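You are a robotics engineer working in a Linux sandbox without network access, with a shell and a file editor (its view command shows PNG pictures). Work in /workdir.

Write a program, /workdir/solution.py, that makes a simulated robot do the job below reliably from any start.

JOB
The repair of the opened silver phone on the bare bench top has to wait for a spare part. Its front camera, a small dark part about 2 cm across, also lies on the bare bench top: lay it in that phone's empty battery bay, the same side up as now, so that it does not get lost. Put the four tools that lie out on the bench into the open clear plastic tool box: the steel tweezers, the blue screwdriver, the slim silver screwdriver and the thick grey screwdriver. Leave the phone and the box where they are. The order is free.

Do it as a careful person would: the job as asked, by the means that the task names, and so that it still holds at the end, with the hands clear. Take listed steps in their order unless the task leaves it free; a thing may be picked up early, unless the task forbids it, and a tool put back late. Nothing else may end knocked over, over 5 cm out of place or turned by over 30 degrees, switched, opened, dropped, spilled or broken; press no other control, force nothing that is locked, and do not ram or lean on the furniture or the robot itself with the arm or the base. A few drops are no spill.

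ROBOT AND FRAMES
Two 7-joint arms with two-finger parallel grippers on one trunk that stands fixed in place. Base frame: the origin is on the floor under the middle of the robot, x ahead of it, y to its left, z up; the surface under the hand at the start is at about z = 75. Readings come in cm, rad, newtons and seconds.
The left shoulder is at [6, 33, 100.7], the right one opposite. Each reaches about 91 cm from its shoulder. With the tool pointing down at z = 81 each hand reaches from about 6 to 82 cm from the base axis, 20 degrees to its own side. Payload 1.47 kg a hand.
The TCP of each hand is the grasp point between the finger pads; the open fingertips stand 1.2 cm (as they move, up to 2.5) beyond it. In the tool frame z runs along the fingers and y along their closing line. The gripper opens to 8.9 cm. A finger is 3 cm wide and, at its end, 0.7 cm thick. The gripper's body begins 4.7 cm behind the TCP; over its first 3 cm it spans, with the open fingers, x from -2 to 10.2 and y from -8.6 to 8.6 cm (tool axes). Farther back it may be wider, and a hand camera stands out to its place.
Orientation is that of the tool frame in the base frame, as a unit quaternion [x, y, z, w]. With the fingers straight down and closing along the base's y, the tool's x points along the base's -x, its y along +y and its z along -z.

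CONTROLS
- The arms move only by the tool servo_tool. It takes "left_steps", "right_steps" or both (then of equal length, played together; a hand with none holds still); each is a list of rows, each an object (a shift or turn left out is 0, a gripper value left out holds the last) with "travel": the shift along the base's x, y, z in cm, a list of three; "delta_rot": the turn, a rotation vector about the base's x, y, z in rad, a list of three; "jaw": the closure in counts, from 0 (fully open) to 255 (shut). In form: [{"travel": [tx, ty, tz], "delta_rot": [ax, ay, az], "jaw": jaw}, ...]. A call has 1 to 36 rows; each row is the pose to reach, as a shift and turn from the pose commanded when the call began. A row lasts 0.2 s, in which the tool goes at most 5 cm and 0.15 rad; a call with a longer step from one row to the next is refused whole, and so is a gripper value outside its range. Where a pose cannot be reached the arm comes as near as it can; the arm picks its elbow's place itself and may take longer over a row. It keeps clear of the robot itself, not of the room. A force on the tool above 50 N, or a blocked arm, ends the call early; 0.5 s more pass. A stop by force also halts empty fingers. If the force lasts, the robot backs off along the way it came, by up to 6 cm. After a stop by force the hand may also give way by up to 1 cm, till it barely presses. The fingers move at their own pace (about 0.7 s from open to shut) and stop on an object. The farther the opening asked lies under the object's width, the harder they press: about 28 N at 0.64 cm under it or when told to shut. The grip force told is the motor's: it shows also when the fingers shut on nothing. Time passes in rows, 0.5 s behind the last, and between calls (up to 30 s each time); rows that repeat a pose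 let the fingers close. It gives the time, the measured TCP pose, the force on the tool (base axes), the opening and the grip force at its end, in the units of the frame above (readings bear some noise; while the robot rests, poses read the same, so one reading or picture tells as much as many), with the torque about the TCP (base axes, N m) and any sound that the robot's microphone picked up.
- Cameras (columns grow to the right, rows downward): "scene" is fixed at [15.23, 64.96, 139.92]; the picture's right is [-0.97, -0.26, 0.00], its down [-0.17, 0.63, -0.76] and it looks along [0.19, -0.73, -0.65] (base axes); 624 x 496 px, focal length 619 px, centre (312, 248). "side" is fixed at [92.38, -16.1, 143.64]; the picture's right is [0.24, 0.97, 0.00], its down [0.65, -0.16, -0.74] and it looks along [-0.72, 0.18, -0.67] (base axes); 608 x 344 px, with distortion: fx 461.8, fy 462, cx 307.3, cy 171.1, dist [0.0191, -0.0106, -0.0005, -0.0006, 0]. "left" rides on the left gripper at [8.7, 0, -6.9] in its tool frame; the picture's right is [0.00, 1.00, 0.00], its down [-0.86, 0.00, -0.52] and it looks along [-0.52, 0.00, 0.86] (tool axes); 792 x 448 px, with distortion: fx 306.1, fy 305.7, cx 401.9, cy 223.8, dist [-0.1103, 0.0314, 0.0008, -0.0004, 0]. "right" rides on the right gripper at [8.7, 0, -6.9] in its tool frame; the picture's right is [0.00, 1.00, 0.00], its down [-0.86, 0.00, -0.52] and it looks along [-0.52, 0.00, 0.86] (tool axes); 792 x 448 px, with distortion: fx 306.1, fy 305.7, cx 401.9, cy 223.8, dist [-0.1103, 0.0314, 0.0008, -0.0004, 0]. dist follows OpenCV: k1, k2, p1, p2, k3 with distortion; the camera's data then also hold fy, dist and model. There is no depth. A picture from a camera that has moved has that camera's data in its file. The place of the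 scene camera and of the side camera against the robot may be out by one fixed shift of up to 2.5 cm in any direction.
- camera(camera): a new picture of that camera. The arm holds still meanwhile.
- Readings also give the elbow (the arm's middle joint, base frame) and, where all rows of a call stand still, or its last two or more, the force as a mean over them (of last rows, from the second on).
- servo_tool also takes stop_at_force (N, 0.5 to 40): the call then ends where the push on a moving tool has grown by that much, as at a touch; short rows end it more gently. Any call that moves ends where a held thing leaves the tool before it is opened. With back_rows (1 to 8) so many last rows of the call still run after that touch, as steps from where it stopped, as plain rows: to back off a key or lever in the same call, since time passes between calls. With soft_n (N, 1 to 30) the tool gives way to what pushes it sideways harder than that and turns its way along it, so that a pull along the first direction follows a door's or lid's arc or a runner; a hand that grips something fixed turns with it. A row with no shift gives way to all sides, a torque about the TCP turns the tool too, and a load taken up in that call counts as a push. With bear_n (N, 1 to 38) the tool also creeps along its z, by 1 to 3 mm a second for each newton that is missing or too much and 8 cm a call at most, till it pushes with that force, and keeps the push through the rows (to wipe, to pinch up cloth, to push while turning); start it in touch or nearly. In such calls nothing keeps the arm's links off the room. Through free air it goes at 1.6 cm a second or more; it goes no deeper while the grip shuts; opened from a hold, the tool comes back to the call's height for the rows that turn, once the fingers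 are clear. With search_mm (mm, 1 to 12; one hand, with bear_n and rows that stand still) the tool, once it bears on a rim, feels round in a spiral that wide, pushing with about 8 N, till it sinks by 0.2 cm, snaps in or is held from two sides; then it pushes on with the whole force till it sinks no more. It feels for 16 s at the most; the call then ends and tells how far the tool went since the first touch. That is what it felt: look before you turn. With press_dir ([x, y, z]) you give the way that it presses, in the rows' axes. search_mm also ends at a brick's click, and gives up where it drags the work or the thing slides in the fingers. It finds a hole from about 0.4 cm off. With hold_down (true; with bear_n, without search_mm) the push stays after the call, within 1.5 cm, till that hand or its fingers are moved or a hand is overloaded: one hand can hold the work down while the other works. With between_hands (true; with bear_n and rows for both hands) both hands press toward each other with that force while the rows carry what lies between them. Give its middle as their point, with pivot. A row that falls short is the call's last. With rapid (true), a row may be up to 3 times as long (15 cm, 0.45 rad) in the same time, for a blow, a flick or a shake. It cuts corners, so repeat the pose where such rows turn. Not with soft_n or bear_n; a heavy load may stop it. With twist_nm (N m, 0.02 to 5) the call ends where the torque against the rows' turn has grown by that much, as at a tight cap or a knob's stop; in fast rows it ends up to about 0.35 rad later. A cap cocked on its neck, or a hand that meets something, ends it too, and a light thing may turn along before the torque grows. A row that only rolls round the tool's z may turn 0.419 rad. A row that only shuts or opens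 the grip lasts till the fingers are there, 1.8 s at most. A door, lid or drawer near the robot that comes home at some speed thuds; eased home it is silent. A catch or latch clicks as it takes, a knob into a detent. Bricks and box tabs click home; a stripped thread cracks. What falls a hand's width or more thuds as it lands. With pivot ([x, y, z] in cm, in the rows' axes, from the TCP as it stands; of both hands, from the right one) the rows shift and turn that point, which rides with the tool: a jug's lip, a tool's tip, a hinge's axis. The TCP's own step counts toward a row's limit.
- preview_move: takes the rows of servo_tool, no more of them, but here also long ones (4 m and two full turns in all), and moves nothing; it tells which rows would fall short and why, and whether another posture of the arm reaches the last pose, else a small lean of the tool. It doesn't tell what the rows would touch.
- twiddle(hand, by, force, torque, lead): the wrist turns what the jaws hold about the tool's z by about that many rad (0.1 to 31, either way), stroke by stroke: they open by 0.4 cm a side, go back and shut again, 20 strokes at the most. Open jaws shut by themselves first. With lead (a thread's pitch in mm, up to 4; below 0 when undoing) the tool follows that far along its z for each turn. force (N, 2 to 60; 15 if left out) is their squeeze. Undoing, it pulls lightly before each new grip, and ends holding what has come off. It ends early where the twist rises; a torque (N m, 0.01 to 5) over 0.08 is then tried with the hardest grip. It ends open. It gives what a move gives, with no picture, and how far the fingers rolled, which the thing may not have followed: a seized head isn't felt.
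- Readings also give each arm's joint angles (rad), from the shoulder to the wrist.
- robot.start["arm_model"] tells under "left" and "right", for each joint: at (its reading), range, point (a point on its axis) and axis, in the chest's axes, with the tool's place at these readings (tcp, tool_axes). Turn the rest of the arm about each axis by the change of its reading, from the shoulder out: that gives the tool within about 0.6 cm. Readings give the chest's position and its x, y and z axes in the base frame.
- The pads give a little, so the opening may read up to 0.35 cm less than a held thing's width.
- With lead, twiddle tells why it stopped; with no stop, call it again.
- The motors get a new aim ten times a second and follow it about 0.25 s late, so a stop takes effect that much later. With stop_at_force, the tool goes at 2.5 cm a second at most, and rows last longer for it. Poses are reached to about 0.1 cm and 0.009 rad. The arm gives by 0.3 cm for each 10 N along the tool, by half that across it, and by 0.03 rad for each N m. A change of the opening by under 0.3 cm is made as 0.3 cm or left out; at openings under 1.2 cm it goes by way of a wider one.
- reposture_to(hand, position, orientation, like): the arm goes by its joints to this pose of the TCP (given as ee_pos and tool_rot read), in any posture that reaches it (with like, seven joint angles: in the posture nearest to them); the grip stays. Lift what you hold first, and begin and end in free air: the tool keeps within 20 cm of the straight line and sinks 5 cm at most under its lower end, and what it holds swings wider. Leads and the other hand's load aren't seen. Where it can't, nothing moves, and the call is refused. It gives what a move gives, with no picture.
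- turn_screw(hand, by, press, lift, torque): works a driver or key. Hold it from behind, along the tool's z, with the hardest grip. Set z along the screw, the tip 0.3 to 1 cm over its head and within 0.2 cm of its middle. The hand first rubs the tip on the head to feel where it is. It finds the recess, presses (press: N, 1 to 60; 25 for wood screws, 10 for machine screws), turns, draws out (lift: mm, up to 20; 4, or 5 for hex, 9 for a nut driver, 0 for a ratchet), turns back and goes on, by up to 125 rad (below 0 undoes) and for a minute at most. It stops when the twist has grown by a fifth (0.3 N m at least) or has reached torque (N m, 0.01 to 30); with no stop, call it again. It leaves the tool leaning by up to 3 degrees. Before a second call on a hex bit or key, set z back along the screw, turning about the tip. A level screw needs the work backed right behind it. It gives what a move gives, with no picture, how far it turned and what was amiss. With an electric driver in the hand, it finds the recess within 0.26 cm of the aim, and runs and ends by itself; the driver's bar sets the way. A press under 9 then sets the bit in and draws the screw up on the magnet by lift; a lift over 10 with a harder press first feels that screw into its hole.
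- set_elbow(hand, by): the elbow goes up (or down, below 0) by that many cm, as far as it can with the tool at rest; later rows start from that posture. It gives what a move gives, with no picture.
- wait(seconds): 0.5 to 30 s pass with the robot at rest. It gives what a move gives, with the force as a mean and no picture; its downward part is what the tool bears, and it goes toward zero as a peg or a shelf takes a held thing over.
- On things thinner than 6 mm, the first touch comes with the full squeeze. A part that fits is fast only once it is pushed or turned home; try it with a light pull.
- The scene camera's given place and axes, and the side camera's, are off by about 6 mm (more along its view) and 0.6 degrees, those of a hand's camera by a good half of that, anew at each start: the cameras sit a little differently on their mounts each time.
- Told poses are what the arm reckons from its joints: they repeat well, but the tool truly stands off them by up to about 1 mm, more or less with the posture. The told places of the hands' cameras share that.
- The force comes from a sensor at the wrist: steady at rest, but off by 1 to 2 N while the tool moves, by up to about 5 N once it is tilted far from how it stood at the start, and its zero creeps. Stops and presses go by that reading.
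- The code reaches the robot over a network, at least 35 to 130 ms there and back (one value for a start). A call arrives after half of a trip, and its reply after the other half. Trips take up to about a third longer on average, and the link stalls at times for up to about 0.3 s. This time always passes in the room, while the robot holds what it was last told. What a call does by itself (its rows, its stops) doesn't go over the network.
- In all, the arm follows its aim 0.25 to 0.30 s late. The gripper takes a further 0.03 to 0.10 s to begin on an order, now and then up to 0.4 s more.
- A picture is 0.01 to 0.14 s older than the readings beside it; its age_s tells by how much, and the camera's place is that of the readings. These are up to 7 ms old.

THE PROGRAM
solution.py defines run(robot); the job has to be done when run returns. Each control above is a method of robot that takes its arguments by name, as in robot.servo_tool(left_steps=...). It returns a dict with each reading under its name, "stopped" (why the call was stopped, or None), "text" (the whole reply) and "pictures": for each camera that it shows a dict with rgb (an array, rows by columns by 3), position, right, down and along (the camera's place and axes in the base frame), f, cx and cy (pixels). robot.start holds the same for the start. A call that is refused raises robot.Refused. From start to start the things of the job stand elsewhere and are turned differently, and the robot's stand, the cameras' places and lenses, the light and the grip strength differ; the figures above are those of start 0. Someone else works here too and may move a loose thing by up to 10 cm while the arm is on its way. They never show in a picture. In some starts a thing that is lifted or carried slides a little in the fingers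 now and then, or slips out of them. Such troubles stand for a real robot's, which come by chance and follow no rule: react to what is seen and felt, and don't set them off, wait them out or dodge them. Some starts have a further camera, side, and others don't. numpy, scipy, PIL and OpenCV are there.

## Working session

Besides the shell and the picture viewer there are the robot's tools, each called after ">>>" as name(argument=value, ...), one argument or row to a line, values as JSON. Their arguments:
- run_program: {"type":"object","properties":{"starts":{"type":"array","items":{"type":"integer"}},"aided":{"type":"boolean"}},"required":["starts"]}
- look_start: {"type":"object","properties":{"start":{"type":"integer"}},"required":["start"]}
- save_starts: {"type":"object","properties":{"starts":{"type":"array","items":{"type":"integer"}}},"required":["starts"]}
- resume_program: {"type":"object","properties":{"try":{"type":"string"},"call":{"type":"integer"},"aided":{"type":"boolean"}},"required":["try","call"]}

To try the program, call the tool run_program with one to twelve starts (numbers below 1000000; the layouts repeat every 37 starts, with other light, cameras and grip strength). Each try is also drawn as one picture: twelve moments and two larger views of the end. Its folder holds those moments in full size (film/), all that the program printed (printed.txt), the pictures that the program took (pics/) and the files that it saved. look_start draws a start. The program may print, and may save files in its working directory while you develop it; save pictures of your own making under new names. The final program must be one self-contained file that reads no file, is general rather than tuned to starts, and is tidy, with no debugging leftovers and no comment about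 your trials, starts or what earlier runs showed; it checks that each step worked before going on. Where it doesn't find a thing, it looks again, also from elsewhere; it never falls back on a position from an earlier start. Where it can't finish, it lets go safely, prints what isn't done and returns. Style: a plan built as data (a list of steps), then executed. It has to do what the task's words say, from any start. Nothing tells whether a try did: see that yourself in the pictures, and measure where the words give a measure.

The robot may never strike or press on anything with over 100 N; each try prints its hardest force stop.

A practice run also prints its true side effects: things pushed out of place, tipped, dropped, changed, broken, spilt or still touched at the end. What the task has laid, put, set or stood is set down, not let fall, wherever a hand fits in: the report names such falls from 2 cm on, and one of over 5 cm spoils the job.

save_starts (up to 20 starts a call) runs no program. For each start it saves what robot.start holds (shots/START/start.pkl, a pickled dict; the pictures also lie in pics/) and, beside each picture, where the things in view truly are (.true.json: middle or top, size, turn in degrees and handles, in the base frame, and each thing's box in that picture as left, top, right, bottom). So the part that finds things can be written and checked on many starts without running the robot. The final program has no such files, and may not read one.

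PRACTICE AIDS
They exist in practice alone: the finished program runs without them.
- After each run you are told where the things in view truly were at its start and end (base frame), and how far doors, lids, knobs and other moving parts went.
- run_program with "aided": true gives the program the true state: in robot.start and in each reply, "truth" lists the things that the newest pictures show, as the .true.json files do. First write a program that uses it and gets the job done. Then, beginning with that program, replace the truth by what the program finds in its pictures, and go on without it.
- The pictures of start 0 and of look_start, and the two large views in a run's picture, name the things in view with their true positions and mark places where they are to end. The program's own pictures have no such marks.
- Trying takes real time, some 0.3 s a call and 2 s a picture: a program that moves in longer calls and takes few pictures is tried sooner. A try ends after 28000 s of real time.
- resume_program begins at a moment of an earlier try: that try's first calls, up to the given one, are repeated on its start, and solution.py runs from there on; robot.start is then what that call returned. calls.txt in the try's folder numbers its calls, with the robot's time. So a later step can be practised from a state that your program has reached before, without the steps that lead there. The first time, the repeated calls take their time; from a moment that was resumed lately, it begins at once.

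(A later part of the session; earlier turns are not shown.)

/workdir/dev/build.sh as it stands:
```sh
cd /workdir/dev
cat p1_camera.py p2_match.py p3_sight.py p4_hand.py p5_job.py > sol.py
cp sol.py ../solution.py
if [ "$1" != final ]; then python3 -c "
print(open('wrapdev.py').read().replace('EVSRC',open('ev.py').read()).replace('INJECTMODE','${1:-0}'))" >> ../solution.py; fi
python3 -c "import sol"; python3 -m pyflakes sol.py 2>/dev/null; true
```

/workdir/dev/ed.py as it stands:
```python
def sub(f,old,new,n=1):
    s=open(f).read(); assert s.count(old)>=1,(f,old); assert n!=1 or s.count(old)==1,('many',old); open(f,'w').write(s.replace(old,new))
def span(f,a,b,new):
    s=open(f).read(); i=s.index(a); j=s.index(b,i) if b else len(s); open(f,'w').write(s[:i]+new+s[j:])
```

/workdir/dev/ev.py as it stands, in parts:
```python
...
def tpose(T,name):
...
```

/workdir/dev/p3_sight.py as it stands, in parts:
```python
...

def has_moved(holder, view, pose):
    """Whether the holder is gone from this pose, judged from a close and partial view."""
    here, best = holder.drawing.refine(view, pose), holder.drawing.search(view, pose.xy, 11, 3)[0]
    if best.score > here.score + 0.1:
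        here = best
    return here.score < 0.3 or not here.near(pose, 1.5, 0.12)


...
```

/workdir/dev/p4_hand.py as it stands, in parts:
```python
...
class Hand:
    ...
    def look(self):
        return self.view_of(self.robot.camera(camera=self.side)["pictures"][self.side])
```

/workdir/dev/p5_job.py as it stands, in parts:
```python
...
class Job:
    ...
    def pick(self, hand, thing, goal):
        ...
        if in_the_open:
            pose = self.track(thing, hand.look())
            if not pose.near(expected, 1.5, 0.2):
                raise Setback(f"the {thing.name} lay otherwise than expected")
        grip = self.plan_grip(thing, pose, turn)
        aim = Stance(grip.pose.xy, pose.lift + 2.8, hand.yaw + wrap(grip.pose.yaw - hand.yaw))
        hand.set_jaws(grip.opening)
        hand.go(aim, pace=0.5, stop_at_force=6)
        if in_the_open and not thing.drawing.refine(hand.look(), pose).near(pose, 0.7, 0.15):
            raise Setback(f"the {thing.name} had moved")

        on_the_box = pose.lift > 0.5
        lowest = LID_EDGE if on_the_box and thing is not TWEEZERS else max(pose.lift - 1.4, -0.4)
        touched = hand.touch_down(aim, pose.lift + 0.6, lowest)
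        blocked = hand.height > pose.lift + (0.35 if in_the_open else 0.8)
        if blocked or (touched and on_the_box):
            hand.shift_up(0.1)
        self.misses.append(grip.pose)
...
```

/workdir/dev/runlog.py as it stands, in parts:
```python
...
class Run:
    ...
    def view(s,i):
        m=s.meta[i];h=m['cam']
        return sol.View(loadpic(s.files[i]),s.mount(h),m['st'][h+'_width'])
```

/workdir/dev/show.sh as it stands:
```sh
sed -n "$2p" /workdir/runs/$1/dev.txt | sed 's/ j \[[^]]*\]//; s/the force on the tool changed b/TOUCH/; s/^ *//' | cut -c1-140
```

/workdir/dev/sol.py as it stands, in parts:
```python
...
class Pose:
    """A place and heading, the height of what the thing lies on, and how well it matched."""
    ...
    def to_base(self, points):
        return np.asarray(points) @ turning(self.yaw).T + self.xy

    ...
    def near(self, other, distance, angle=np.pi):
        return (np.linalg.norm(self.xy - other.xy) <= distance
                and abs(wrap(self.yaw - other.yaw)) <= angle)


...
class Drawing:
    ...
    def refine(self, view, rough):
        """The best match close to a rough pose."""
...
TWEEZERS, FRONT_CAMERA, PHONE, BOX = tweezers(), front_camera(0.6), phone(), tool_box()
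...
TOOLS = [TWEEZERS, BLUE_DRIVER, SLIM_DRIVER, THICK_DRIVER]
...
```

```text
truly, parts that move: fan rotor turns from 0 (shut) to 360 (open) degrees: -0.2 at the start, -0.2 to -0.2 on the way, -0.2 at the end; tilting fan head turns from 0 (shut) to 30 (open) degrees: -0 at the start, -0 to -0 on the way, -0 at the end; fan dial turns from 0 (shut) to 120 (open) degrees: 0 at the start, 0 to 0 on the way, 0 at the end; three-point screwdriver swivel turns from 0 (shut) to 360 (open) degrees: -0 at the start, -0.6 to 0.2 on the way, -0.5 at the end; tweezer arm turns from 0 (shut) to 3 (open) degrees: 3.2 at the start, 0 to 3.2 on the way, 3.2 at the end; five-point screwdriver swivel turns from 0 (shut) to 360 (open) degrees: 0.1 at the start, -34.6 to 0.1 on the way, -7 at the end; tool box lid turns from 0 (shut) to 188 (open) degrees: 188 at the start, 188 to 188 on the way, 188 at the end; flat screwdriver swivel turns from 0 (shut) to 360 (open) degrees: 0 at the start, -0.1 to 2.8 on the way, -0 at the end
0 lines []

start 88: the program ran to its end; ended at 288 s after 111 calls; force stops 0; side effects: none; picture: runs/019_start88/film.png
truly, at the start (base frame, cm): front camera middle [39.4, 9.4, 75.2], turned 95.0 degrees; silver housing battery bay top [41.6, 18.9, 75.1], turned -90.0 degrees; curved tweezers middle [47.3, -4.8, 75.1], turned 78.0 degrees; clear tool box top [34.4, -43.4, 75.2], turned 94.0 degrees; five-point screwdriver middle [36.2, -15.0, 75.6], turned -90.0 degrees; cross screwdriver middle [36.8, -10.0, 75.7], turned -91.0 degrees; three-point screwdriver middle [36.8, -20.0, 75.8], turned -90.0 degrees; fan rotor middle [54.7, 26.0, 115.6], turned to -0.2 degrees (shut 0.0, open 360.0); tilting fan head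 middle [54.7, 28.9, 115.7], turned to -0.0 degrees (shut 0.0, open 30.0); rubber press block middle [33.4, -36.4, 75.6], turned 94.0 degrees; flat screwdriver middle [38.1, -45.3, 75.9], turned 0.0 degrees; brass-capped screwdriver middle [36.6, -44.2, 75.7], turned -5.0 degrees; tool box middle [34.5, -43.4, 76.2], turned 94.0 degrees; ring magnet middle [33.4, -44.7, 75.7], turned 93.0 degrees; flat screwdriver swivel middle [38.1, -50.7, 75.9], turned to 0.0 degrees (shut 0.0, open 360.0); brass-capped screwdriver swivel middle [36.0, -50.2, 75.8], turned to -0.1 degrees (shut 0.0, open 360.0)
truly, at the end (base frame, cm): front camera middle [40.3, 19.2, 75.3], turned 89.0 degrees; silver housing battery bay top [41.6, 18.9, 75.1], turned -90.0 degrees; curved tweezers middle [32.4, -42.8, 76.3], turned -86.0 degrees; clear tool box top [34.3, -43.3, 75.2], turned 94.0 degrees; five-point screwdriver middle [37.1, -43.1, 76.6], turned 175.0 degrees; cross screwdriver middle [31.6, -42.7, 76.8], turned -176.0 degrees; three-point screwdriver middle [34.6, -42.6, 77.0], turned -176.0 degrees; five-point screwdriver swivel middle [37.7, -36.6, 76.1], turned to 64.5 degrees (shut 0.0, open 360.0); three-point screwdriver swivel middle [34.2, -37.0, 76.9], turned to -0.5 degrees (shut 0.0, open 360.0); cross screwdriver swivel middle [31.1, -37.0, 76.9], turned to -2.5 degrees (shut 0.0, open 360.0); tweezer arm middle [32.6, -41.8, 76.7], turned to 3.2 degrees (shut 0.0, open 3.0); rubber press block middle [33.3, -36.3, 75.6], turned 94.0 degrees; flat screwdriver middle [38.1, -45.2, 75.9], turned 0.0 degrees; tool box middle [34.5, -43.3, 76.2], turned 94.0 degrees; brass-capped screwdriver middle [36.5, -44.1, 75.7], turned -4.0 degrees; ring magnet middle [33.4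, -44.6, 75.7], turned 93.0 degrees
truly, parts that move: fan rotor turns from 0 (shut) to 360 (open) degrees: -0.2 at the start, -0.2 to -0.2 on the way, -0.2 at the end; tilting fan head turns from 0 (shut) to 30 (open) degrees: -0 at the start, -0 to -0 on the way, -0 at the end; flat screwdriver swivel turns from 0 (shut) to 360 (open) degrees: 0 at the start, -0.1 to 0 on the way, -0.1 at the end; brass-capped screwdriver swivel turns from 0 (shut) to 360 (open) degrees: -0.1 at the start, -0.4 to 1.1 on the way, -0.4 at the end; fan dial turns from 0 (shut) to 120 (open) degrees: 0 at the start, 0 to 0 on the way, 0 at the end; tool box lid turns from 0 (shut) to 188 (open) degrees: 188 at the start, 188 to 188 on the way, 188 at the end; tweezer arm turns from 0 (shut) to 3 (open) degrees: 3.2 at the start, -0 to 3.2 on the way, 3.2 at the end; cross screwdriver swivel turns from 0 (shut) to 360 (open) degrees: 0.1 at the start, -10.2 to 0.1 on the way, -2.5 at the end
0 lines []

start 93: the program ran to its end; ended at 278 s after 109 calls; force stops 0; side effects: none; picture: runs/019_start93/film.png
truly, at the start (base frame, cm): front camera middle [37.4, 12.4, 75.2], turned -4.0 degrees; silver housing battery bay top [41.6, 23.9, 75.1], turned -90.0 degrees; curved tweezers middle [39.7, 5.7, 75.1], turned 149.0 degrees; clear tool box top [40.4, -37.7, 75.2], turned 41.0 degrees; five-point screwdriver middle [36.2, -10.0, 75.6], turned -90.0 degrees; cross screwdriver middle [36.8, -5.0, 75.7], turned -91.0 degrees; three-point screwdriver middle [36.8, -15.0, 75.8], turned -90.0 degrees; fan rotor middle [54.7, 30.9, 115.6], turned to -0.2 degrees (shut 0.0, open 360.0); tweezer arm middle [40.4, 5.0, 75.5], turned to 3.2 degrees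 (shut 0.0, open 3.0); logic board middle [42.9, 22.1, 75.3], turned -90.0 degrees; rear camera middle [48.1, 20.9, 75.3], turned -90.0 degrees; fan dial middle [51.6, 38.1, 95.1], turned to 0.0 degrees (shut 0.0, open 120.0); opened phone middle [42.0, 23.0, 75.3], turned -90.0 degrees; speaker module middle [37.0, 21.0, 75.3], turned -90.0 degrees; tilting fan head middle [54.7, 33.9, 115.7], turned to -0.0 degrees (shut 0.0, open 30.0); speaker module middle [64.9, 10.6, 80.0], turned -85.0 degrees
truly, at the end (base frame, cm): front camera middle [40.4, 23.7, 75.3], turned -1.0 degrees; silver housing battery bay top [41.6, 23.9, 75.1], turned -90.0 degrees; curved tweezers middle [39.3, -36.1, 76.3], turned -140.0 degrees; clear tool box top [40.3, -37.4, 75.2], turned 42.0 degrees; five-point screwdriver middle [42.2, -39.4, 76.7], turned 135.0 degrees; cross screwdriver middle [39.4, -34.6, 76.8], turned 131.0 degrees; three-point screwdriver middle [41.3, -36.7, 77.0], turned 132.0 degrees; tweezer arm middle [40.3, -35.7, 76.7], turned to 3.2 degrees (shut 0.0, open 3.0); three-point screwdriver swivel middle [45.5, -33.0, 76.9], turned to 0.1 degrees (shut 0.0, open 360.0); five-point screwdriver swivel middle [46.9, -34.8, 77.0], turned to -12.2 degrees (shut 0.0, open 360.0); cross screwdriver swivel middle [43.7, -30.8, 76.9], turned to 0.0 degrees (shut 0.0, open 360.0); tool box middle [40.4, -37.5, 76.2], turned 42.0 degrees; ring magnet middle [38.7, -37.5, 75.7], turned 41.0 degrees; brass-capped screwdriver middle [41.1, -39.7, 75.7], turned -58.0 degrees; rubber press block middle [45.2, -32.4, 75.6], turned 42.0 degrees; flat screwdriver middle [41.2, -41.7, 75.9], turned -55.0 degrees
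truly, parts that move: fan rotor turns from 0 (shut) to 360 (open) degrees: -0.2 at the start, -0.2 to -0.2 on the way, -0.2 at the end; tweezer arm turns from 0 (shut) to 3 (open) degrees: 3.2 at the start, -0 to 3.2 on the way, 3.2 at the end; fan dial turns from 0 (shut) to 120 (open) degrees: 0 at the start, 0 to 0 on the way, 0 at the end; tilting fan head turns from 0 (shut) to 30 (open) degrees: -0 at the start, -0 to -0 on the way, -0 at the end; three-point screwdriver swivel turns from 0 (shut) to 360 (open) degrees: -0 at the start, -0.3 to 0.1 on the way, 0.1 at the end; tool box lid turns from 0 (shut) to 188 (open) degrees: 188 at the start, 188 to 188 on the way, 188 at the end; five-point screwdriver swivel turns from 0 (shut) to 360 (open) degrees: 0.1 at the start, -25.5 to 0.1 on the way, -12.2 at the end; cross screwdriver swivel turns from 0 (shut) to 360 (open) degrees: 0.1 at the start, 0 to 0.5 on the way, 0 at the end
0 lines []
```

```bash
cd /workdir; for d in runs/019_*; do echo $d; grep -E "SETBACK|CONFIRM False|^END|CPU" $d/dev.txt | cut -c1-100 | tr '\n' '|' | sed 's/END //g'; echo; done
```

```text
runs/019_start75
CPU 78.547413577|front -1.6 0.1 -91 z 75.3 t 0|tweez 0.7 1.4 178 z 76.3 t 2|blue  2.3 2.6 179 z 76.8 t 90|slim  0.9 -3.3 171 z 76.6 t 94|thick 1.6 -0.4 -180 z 77.0 t 91|
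runs/019_start77
CPU 78.299132669|front -1.6 -0.1 89 z 75.3 t 0|tweez 1.0 1.3 179 z 76.3 t 3|blue  2.6 2.7 179 z 76.8 t 89|slim  1.2 -3.0 168 z 76.6 t 94|thick 1.7 -0.1 -180 z 77.0 t 91|
runs/019_start78
SETBACK the front camera had moved|SETBACK the front camera lay otherwise than expected|CPU 79.574828739|front -1.6 -0.1 89 z 75.3 t 0|tweez 0.7 1.7 -179 z 76.3 t 4|blue  2.4 2.8 -179 z 76.8 t 89|slim  1.3 -3.3 172 z 76.6 t 94|thick 1.4 -0.0 -180 z 77.0 t 91|
runs/019_start79
CPU 86.836311314|front -1.6 0.0 89 z 75.3 t 0|tweez 0.7 1.3 177 z 76.3 t 2|blue  2.6 2.5 -180 z 76.8 t 89|slim  0.9 -3.3 173 z 76.6 t 94|thick 1.6 -0.3 -180 z 77.0 t 91|
runs/019_start80
CPU 76.540154121|front -1.7 0.0 89 z 75.3 t 0|tweez 0.5 1.7 -180 z 76.3 t 4|blue  2.4 2.8 -180 z 76.8 t 89|slim  0.9 -3.0 171 z 76.6 t 94|thick 1.4 -0.5 -180 z 77.0 t 91|
runs/019_start81
CPU 81.98549356599999|front -1.6 -0.0 -91 z 75.3 t 0|tweez 1.0 1.5 -180 z 76.3 t 4|blue  2.5 2.6 -180 z 76.8 t 89|slim  1.1 -3.1 173 z 75.8 t 87|thick 1.8 -0.4 -180 z 77.0 t 91|
runs/019_start82
CPU 76.658750895|front -1.6 0.0 89 z 75.3 t 0|tweez 0.4 1.7 179 z 76.3 t 2|blue  2.3 2.9 179 z 76.8 t 90|slim  1.3 -3.0 172 z 76.6 t 94|thick 1.4 -0.4 -180 z 77.0 t 91|
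runs/019_start85
SETBACK the thick grey screwdriver first had to be drawn into the open|CPU 80.171986815|front -1.6 -0.1 89 z 75.3 t 0|tweez 0.2 1.9 -178 z 76.3 t 2|blue  3.1 4.0 178 z 76.0 t 81|slim  1.2 -3.0 171 z 76.6 t 94|thick 2.3 -0.2 -179 z 77.0 t 91|
runs/019_start86
SETBACK the fingers did not close on the tweezers|CONFIRM False true in holder [29.  -0.2] 94 z 75.1 tilt 0|SETBACK the thick grey screwdriver first had to be drawn into the open|CPU 83.80767833200001|front -1.7 0.1 -90 z 75.3 t 0|tweez 0.7 1.2 177 z 76.3 t 2|blue  2.2 2.5 179 z 76.8 t 89|slim  1.4 -3.1 172 z 75.8 t 87|thick 1.3 -0.6 179 z 77.0 t 91|
runs/019_start87
CPU 76.162740935|front -1.4 0.1 -91 z 75.3 t 0|tweez 1.1 1.5 179 z 76.3 t 2|blue  3.1 2.6 -180 z 76.8 t 89|slim  1.6 -3.2 170 z 75.8 t 87|thick 1.8 -0.3 -180 z 77.0 t 91|
runs/019_start88
CPU 78.630906326|front -1.7 0.0 89 z 75.3 t 0|tweez 0.6 1.6 -180 z 76.3 t 3|blue  2.4 2.7 -180 z 76.8 t 89|slim  1.3 -3.0 171 z 76.6 t 94|thick 1.7 -0.3 -180 z 77.0 t 91|
runs/019_start93
CPU 76.649439935|front -1.5 0.2 -1 z 75.3 t 0|tweez 0.1 1.4 178 z 76.3 t 2|blue  2.9 2.7 179 z 76.8 t 89|slim  1.4 -2.8 -177 z 76.7 t 87|thick 2.1 -0.2 -180 z 77.0 t 91|
```

```bash
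cd /workdir; n=$(grep -n "did not close" runs/019_start86/dev.txt | cut -d: -f1); bash dev/show.sh 019_start86 $((n-14)),$((n+2)); echo ...; n=$(grep -n "drawn into" runs/019_start86/dev.txt | cut -d: -f1); bash dev/show.sh 019_start86 $((n-16)),$((n+1))
```

```text
mv 81.8 r [41.2, 0.39, 83.45] yaw -177 w 2.94 g 0.0 F [-0.1, -0.2, 0.1] 
mv 83.8 r [40.85, 0.43, 80.36] yaw -177 w 2.94 g 0.0 F [0.0, -0.4, 0.1] 
T curved tweezers [47.2, 2.6, 75.1] -176.0 0
T curved tweezers [48.5, 3.0, 75.1] -176.0 0
pic 9 pick:tweezers
mv 85.9 r [40.81, 0.43, 78.07] yaw -177 w 2.94 g 0.1 F [-0.1, 0.0, -0.2] 
T curved tweezers [49.3, 3.2, 75.1] -176.0 0
mv 88.0 r [40.78, 0.41, 77.55] yaw -177 w 2.94 g 0.0 F [-0.4, 0.2, 0.1]  TOUCH
mv 90.2 r [40.78, 0.41, 77.58] yaw -177 w 0.0 g 20.9 F [-0.1, 0.2, -0.2] 
H slide -8.69 side -1.94 dz 0.02 tilt 0
mv 91.0 r [40.78, 0.42, 77.69] yaw -177 w 0.0 g 20.3 F [-0.2, -0.1, 0.0] 
H slide -8.69 side -1.93 dz -0.09 tilt 0
mv 92.0 r [40.77, 0.41, 77.69] yaw -177 w 0.61 g 0.1 F [-0.2, 0.1, 0.1] 
mv 93.8 r [40.82, 0.38, 83.53] yaw -177 w 0.61 g 0.0 F [-0.2, -0.1, -0.2] 
SETBACK the fingers did not close on the tweezers
mv 96.7 r [49.31, -31.83, 92.97] yaw -90 w 8.9 g 0.0 F [0.3, 0.1, -0.2] 
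pic 10 inspect:tweezers
...
find thick grey screwdriver 2 (40.65,-15.04,0) l=0.0 s=0.76  err(-0.25,-0.04,0.3)
grip along 4.0 w 0.72 op 1.87 room 0.39
mv 250.2 r [41.13, -15.1, 83.49] yaw 179 w 1.92 g 0.1 F [-0.1, -0.3, -0.1] 
mv 252.8 r [44.67, -14.71, 80.27] yaw -180 w 1.92 g 0.1 F [-0.3, 0.1, -0.2] 
pic 29 pick:thick grey screwdriver
mv 255.0 r [44.64, -14.71, 78.16] yaw -180 w 1.92 g 0.1 F [-0.3, -0.2, 0.0] 
mv 257.1 r [44.65, -14.69, 77.61] yaw -180 w 1.92 g 0.0 F [-0.3, -0.4, 0.2]  TOUCH
mv 258.5 r [44.65, -14.69, 77.6] yaw -180 w 0.83 g 27.5 F [-0.1, -0.3, 0.2] 
H slide -3.75 side 0.06 dz 0.70 tilt 89
mv 260.9 r [44.61, -11.64, 77.76] yaw -180 w 0.83 g 28.3 F [-0.3, -0.1, -0.4] 
T three-point screwdriver [41.8, -11.7, 76.0] -89.0 89
H slide -3.81 side 0.01 dz 0.74 tilt 89
mv 261.7 r [44.62, -11.64, 77.88] yaw -180 w 0.83 g 27.8 F [-0.3, -0.1, -0.6] 
H slide -3.82 side 0.01 dz 0.72 tilt 89
mv 262.7 r [44.62, -11.64, 77.88] yaw -180 w 1.47 g 0.1 F [-0.2, -0.2, -0.3] 
mv 264.5 r [44.66, -11.66, 83.62] yaw -180 w 1.47 g 0.1 F [-0.4, -0.4, 0.0] 
SETBACK the thick grey screwdriver first had to be drawn into the open
LAY thick grey screwdriver
```

View /workdir/runs/019_start85/film.png

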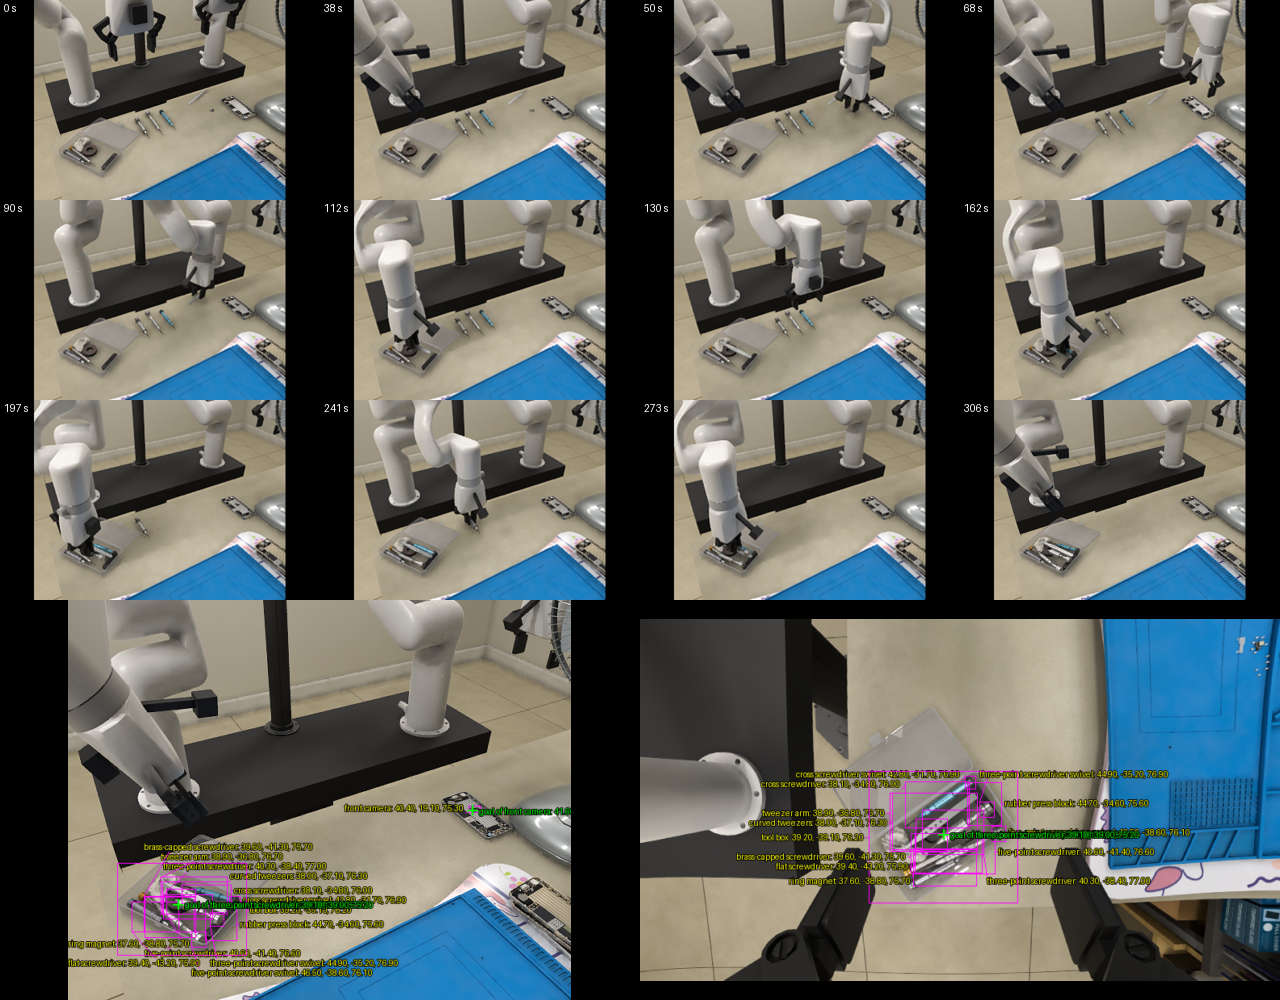

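```bash
cd /workdir/dev; cat runlog.py; cat ev.py; sed -n 1,30p t14.py
```

```text
import pickle,glob,numpy as np
from geo import loadpic
import sol
class Run:
    def __init__(s,d):
        s.d=d if d.startswith('/') else '/workdir/runs/'+d
        s.meta=pickle.load(open(s.d+'/meta.pkl','rb'))
        s.files=[f for f in sorted(glob.glob(s.d+'/pics/*.png')) if '/000_' not in f]
        assert len(s.files)==len(s.meta),(d,len(s.files),len(s.meta))
        s.M={}
    def mount(s,h):
        if h not in s.M:
            ps=[s.d+f'/pics/000_{h}.png']+[f for f,m in zip(s.files,s.meta) if m['cam']==h and m['st'][h+'_width']>8.73]
            s.M[h]=sol.fit_mount([loadpic(f) for f in ps[:4]])
        return s.M[h]
    def view(s,i):
        m=s.meta[i];h=m['cam']
        return sol.View(loadpic(s.files[i]),s.mount(h),m['st'][h+'_width'])
import numpy as np
NAMES={'tweezers':'curved tweezers','blue screwdriver':'cross screwdriver','slim silver screwdriver':'five-point screwdriver','thick grey screwdriver':'three-point screwdriver','front camera':'front camera','phone':'silver housing battery bay','tool box':'clear tool box'}
def U(a): return np.array([np.cos(a),np.sin(a)])
def tpose(T,name):
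    t=T.get(NAMES[name])
    if t is None: return None
    c=np.array(t.get('centre',t.get('top'))[:2]);a=np.radians(t['yaw'])
    if name=='tweezers': return c+0.25*U(a+np.pi/2),a
    if name=='front camera': return c-0.29*U(a)+0.36*U(a+np.pi/2),a
    if name=='phone': return c,a+np.pi/2
    if name=='tool box': return c,a
    h=np.array(t['handles'][0][:2]); b=np.arctan2(*(c-h)[::-1]); a+=np.pi/2
    if abs((a-b+np.pi)%(2*np.pi)-np.pi)>0.15: a=b
    return h+U(a)*{'b':-0.6,'s':0,'t':0.3}[name[0]],a
import sys,glob,pickle,cv2,re
cv2.setNumThreads(1)
from vdiff import *
from multiprocessing import Pool
def cases(d):
    L=open(d+'/dev.txt').read().splitlines(); before=None; out=[]; seen=set()
    for k,l in enumerate(L):
        m=re.match(r'  pic (\d+) inspect:(.*)',l)
        if not m or m[2]=='front camera': continue
        nx=[x for x in L[k+1:k+5]]; i=int(m[1])
        c=[x for x in nx if x.startswith('CONFIRM')]
        if not c: before=i; continue
        key=(m[2],c[0][14:])
        if key not in seen: out.append((before,i,m[2])); seen.add(key)
        if 'True' in c[0]: before=i
    return out
def one(d):
    out=[]; R=Run(d)
    for a,b,nm in cases(d):
        th=[t for t in TOOLS if t.name==nm][0]; T=R.meta[b]['T']; box=Pose(*tpose(T,'tool box')); P=Pose(*tpose(T,nm)); z=T[NAMES[nm]]['centre'][2]
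        o=(np.abs(box.to_own(P.to_base(np.linspace((-5,0),(6,0),12))))-TRAY).max(1)
        cls='in' if o.max()<0.3 else 'out' if o.min()>0.2 else 'cross'
        arr,p=outcome_at_box(th,insp(R,a),insp(R,b)); got='cross' if p else 'in' if arr else 'out'
        out.append((cls,got,d.split('/')[-1],a,b,nm[:5],box.to_own(P.xy).round(1).tolist(),round(np.degrees(wrap(P.yaw-box.yaw))),z,p and (round(float(p.score),2),P.to_own(p.xy).round(1).tolist(),round(np.degrees(wrap(p.yaw-P.yaw))))))
    return out
if __name__=='__main__':
    ds=sorted(sum((glob.glob(f'/workdir/runs/{a}*') for a in sys.argv[1:]),[]))
    with Pool(2) as P: res=sum(P.map(one,ds,1),[])
    import collections; print(collections.Counter(r[:2] for r in res))
    for r in res:
```

```bash
cd /workdir/dev; cat > t17.py <<'E'
import sys,glob,cv2,collections
cv2.setNumThreads(1)
from runlog import *
from sol import *
from ev import *
from multiprocessing import Pool
TH={t.name:t for t in TOOLS+[FRONT_CAMERA]}
def one(d):
    R=Run(d); out=[]
    for i,m in enumerate(R.meta):
        if m['tag'].startswith('pick:') and m['st'][m['cam']+'_width']<5:
            nm=m['tag'][5:]; th=TH[nm]; P0=Pose(*tpose(R.meta[i-1]['T'],nm)); P1=Pose(*tpose(m['T'],nm)); v=R.view(i)
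            p=th.drawing.refine(v,P0)
            q=th.drawing.refine(v,Pose(P0.to_base((0,2.6)),P0.yaw))
            out.append((nm,P0.near(P1,0.5,0.1),round(float(p.score),2),p.near(P0,0.7,0.15),d[-11:],round(float(q.score),2)))
    return out
if __name__=='__main__':
    ds=sorted(sum((glob.glob(f'/workdir/runs/{a}*') for a in sys.argv[1:]),[]))
    with Pool(2) as P: res=sum(P.map(one,ds,1),[])
    for nm in TH:
        print(nm,'there',sorted(r[2] for r in res if r[0]==nm and r[1])[:8],'beside',sorted(r[5] for r in res if r[0]==nm and r[1])[::-5])
    print([r for r in res if not r[1]])
E
python3 t17.py 008 013 017 018 019
```

```text
tweezers there [0.56, 0.59, 0.59, 0.6, 0.61, 0.73, 0.81, 0.83] beside [0.36, 0.23, 0.19, 0.18, 0.17, 0.16, 0.14, 0.11, 0.08, 0.05, -0.08]
blue screwdriver there [0.71, 0.71, 0.72, 0.72, 0.72, 0.72, 0.72, 0.72] beside [0.4, 0.35, 0.04, 0.03, 0.02, 0.02, 0.02, 0.01, 0.01, 0.01, -0.0, -0.01]
slim silver screwdriver there [0.55, 0.55, 0.56, 0.56, 0.56, 0.56, 0.56, 0.57] beside [0.13, 0.12, 0.09, 0.08, 0.08, 0.06, 0.06, 0.05, 0.04, 0.02, -0.0]
thick grey screwdriver there [0.44, 0.69, 0.69, 0.69, 0.7, 0.7, 0.71, 0.71] beside [0.19, 0.14, 0.09, 0.07, 0.06, 0.06, 0.05, 0.04, 0.03, 0.01]
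front camera there [0.6, 0.7, 0.72, 0.75, 0.76, 0.77, 0.78, 0.79] beside [0.87, 0.28, 0.26, 0.19, 0.16, 0.14, 0.1, 0.08, 0.03]
[('front camera', np.False_, 0.22, np.False_, '008_start10', 0.26), ('tweezers', np.False_, 0.23, np.False_, '008_start11', 0.36), ('front camera', np.False_, 0.21, np.False_, '008_start12', 0.16), ('tweezers', np.False_, 0.16, np.False_, '/008_start8', 0.15), ('front camera', np.False_, 0.28, np.False_, '018_start60', 0.18), ('front camera', np.False_, 0.29, np.False_, '019_start78', 0.15), ('tweezers', np.False_, 0.04, np.True_, '019_start86', 0.16)]
```

```bash
cd /workdir/dev; python3 - <<'E'
from ed import *
sub('p5_job.py','''        if in_the_open and not thing.drawing.refine(hand.look(), pose).near(pose, 0.7, 0.15):
''','''        if in_the_open and not still_there(thing, hand.look(), pose):
''')
sub('p3_sight.py','''def has_moved(''','''def still_there(thing, view, pose):
    """Whether the thing lies at this pose, as seen between the fingers."""
    match = thing.drawing.refine(view, pose)
    return match.score > 0.35 and match.near(pose, 0.7, 0.15)


def has_moved(''')
E
bash build.sh 101
```

```text
(no output)
```

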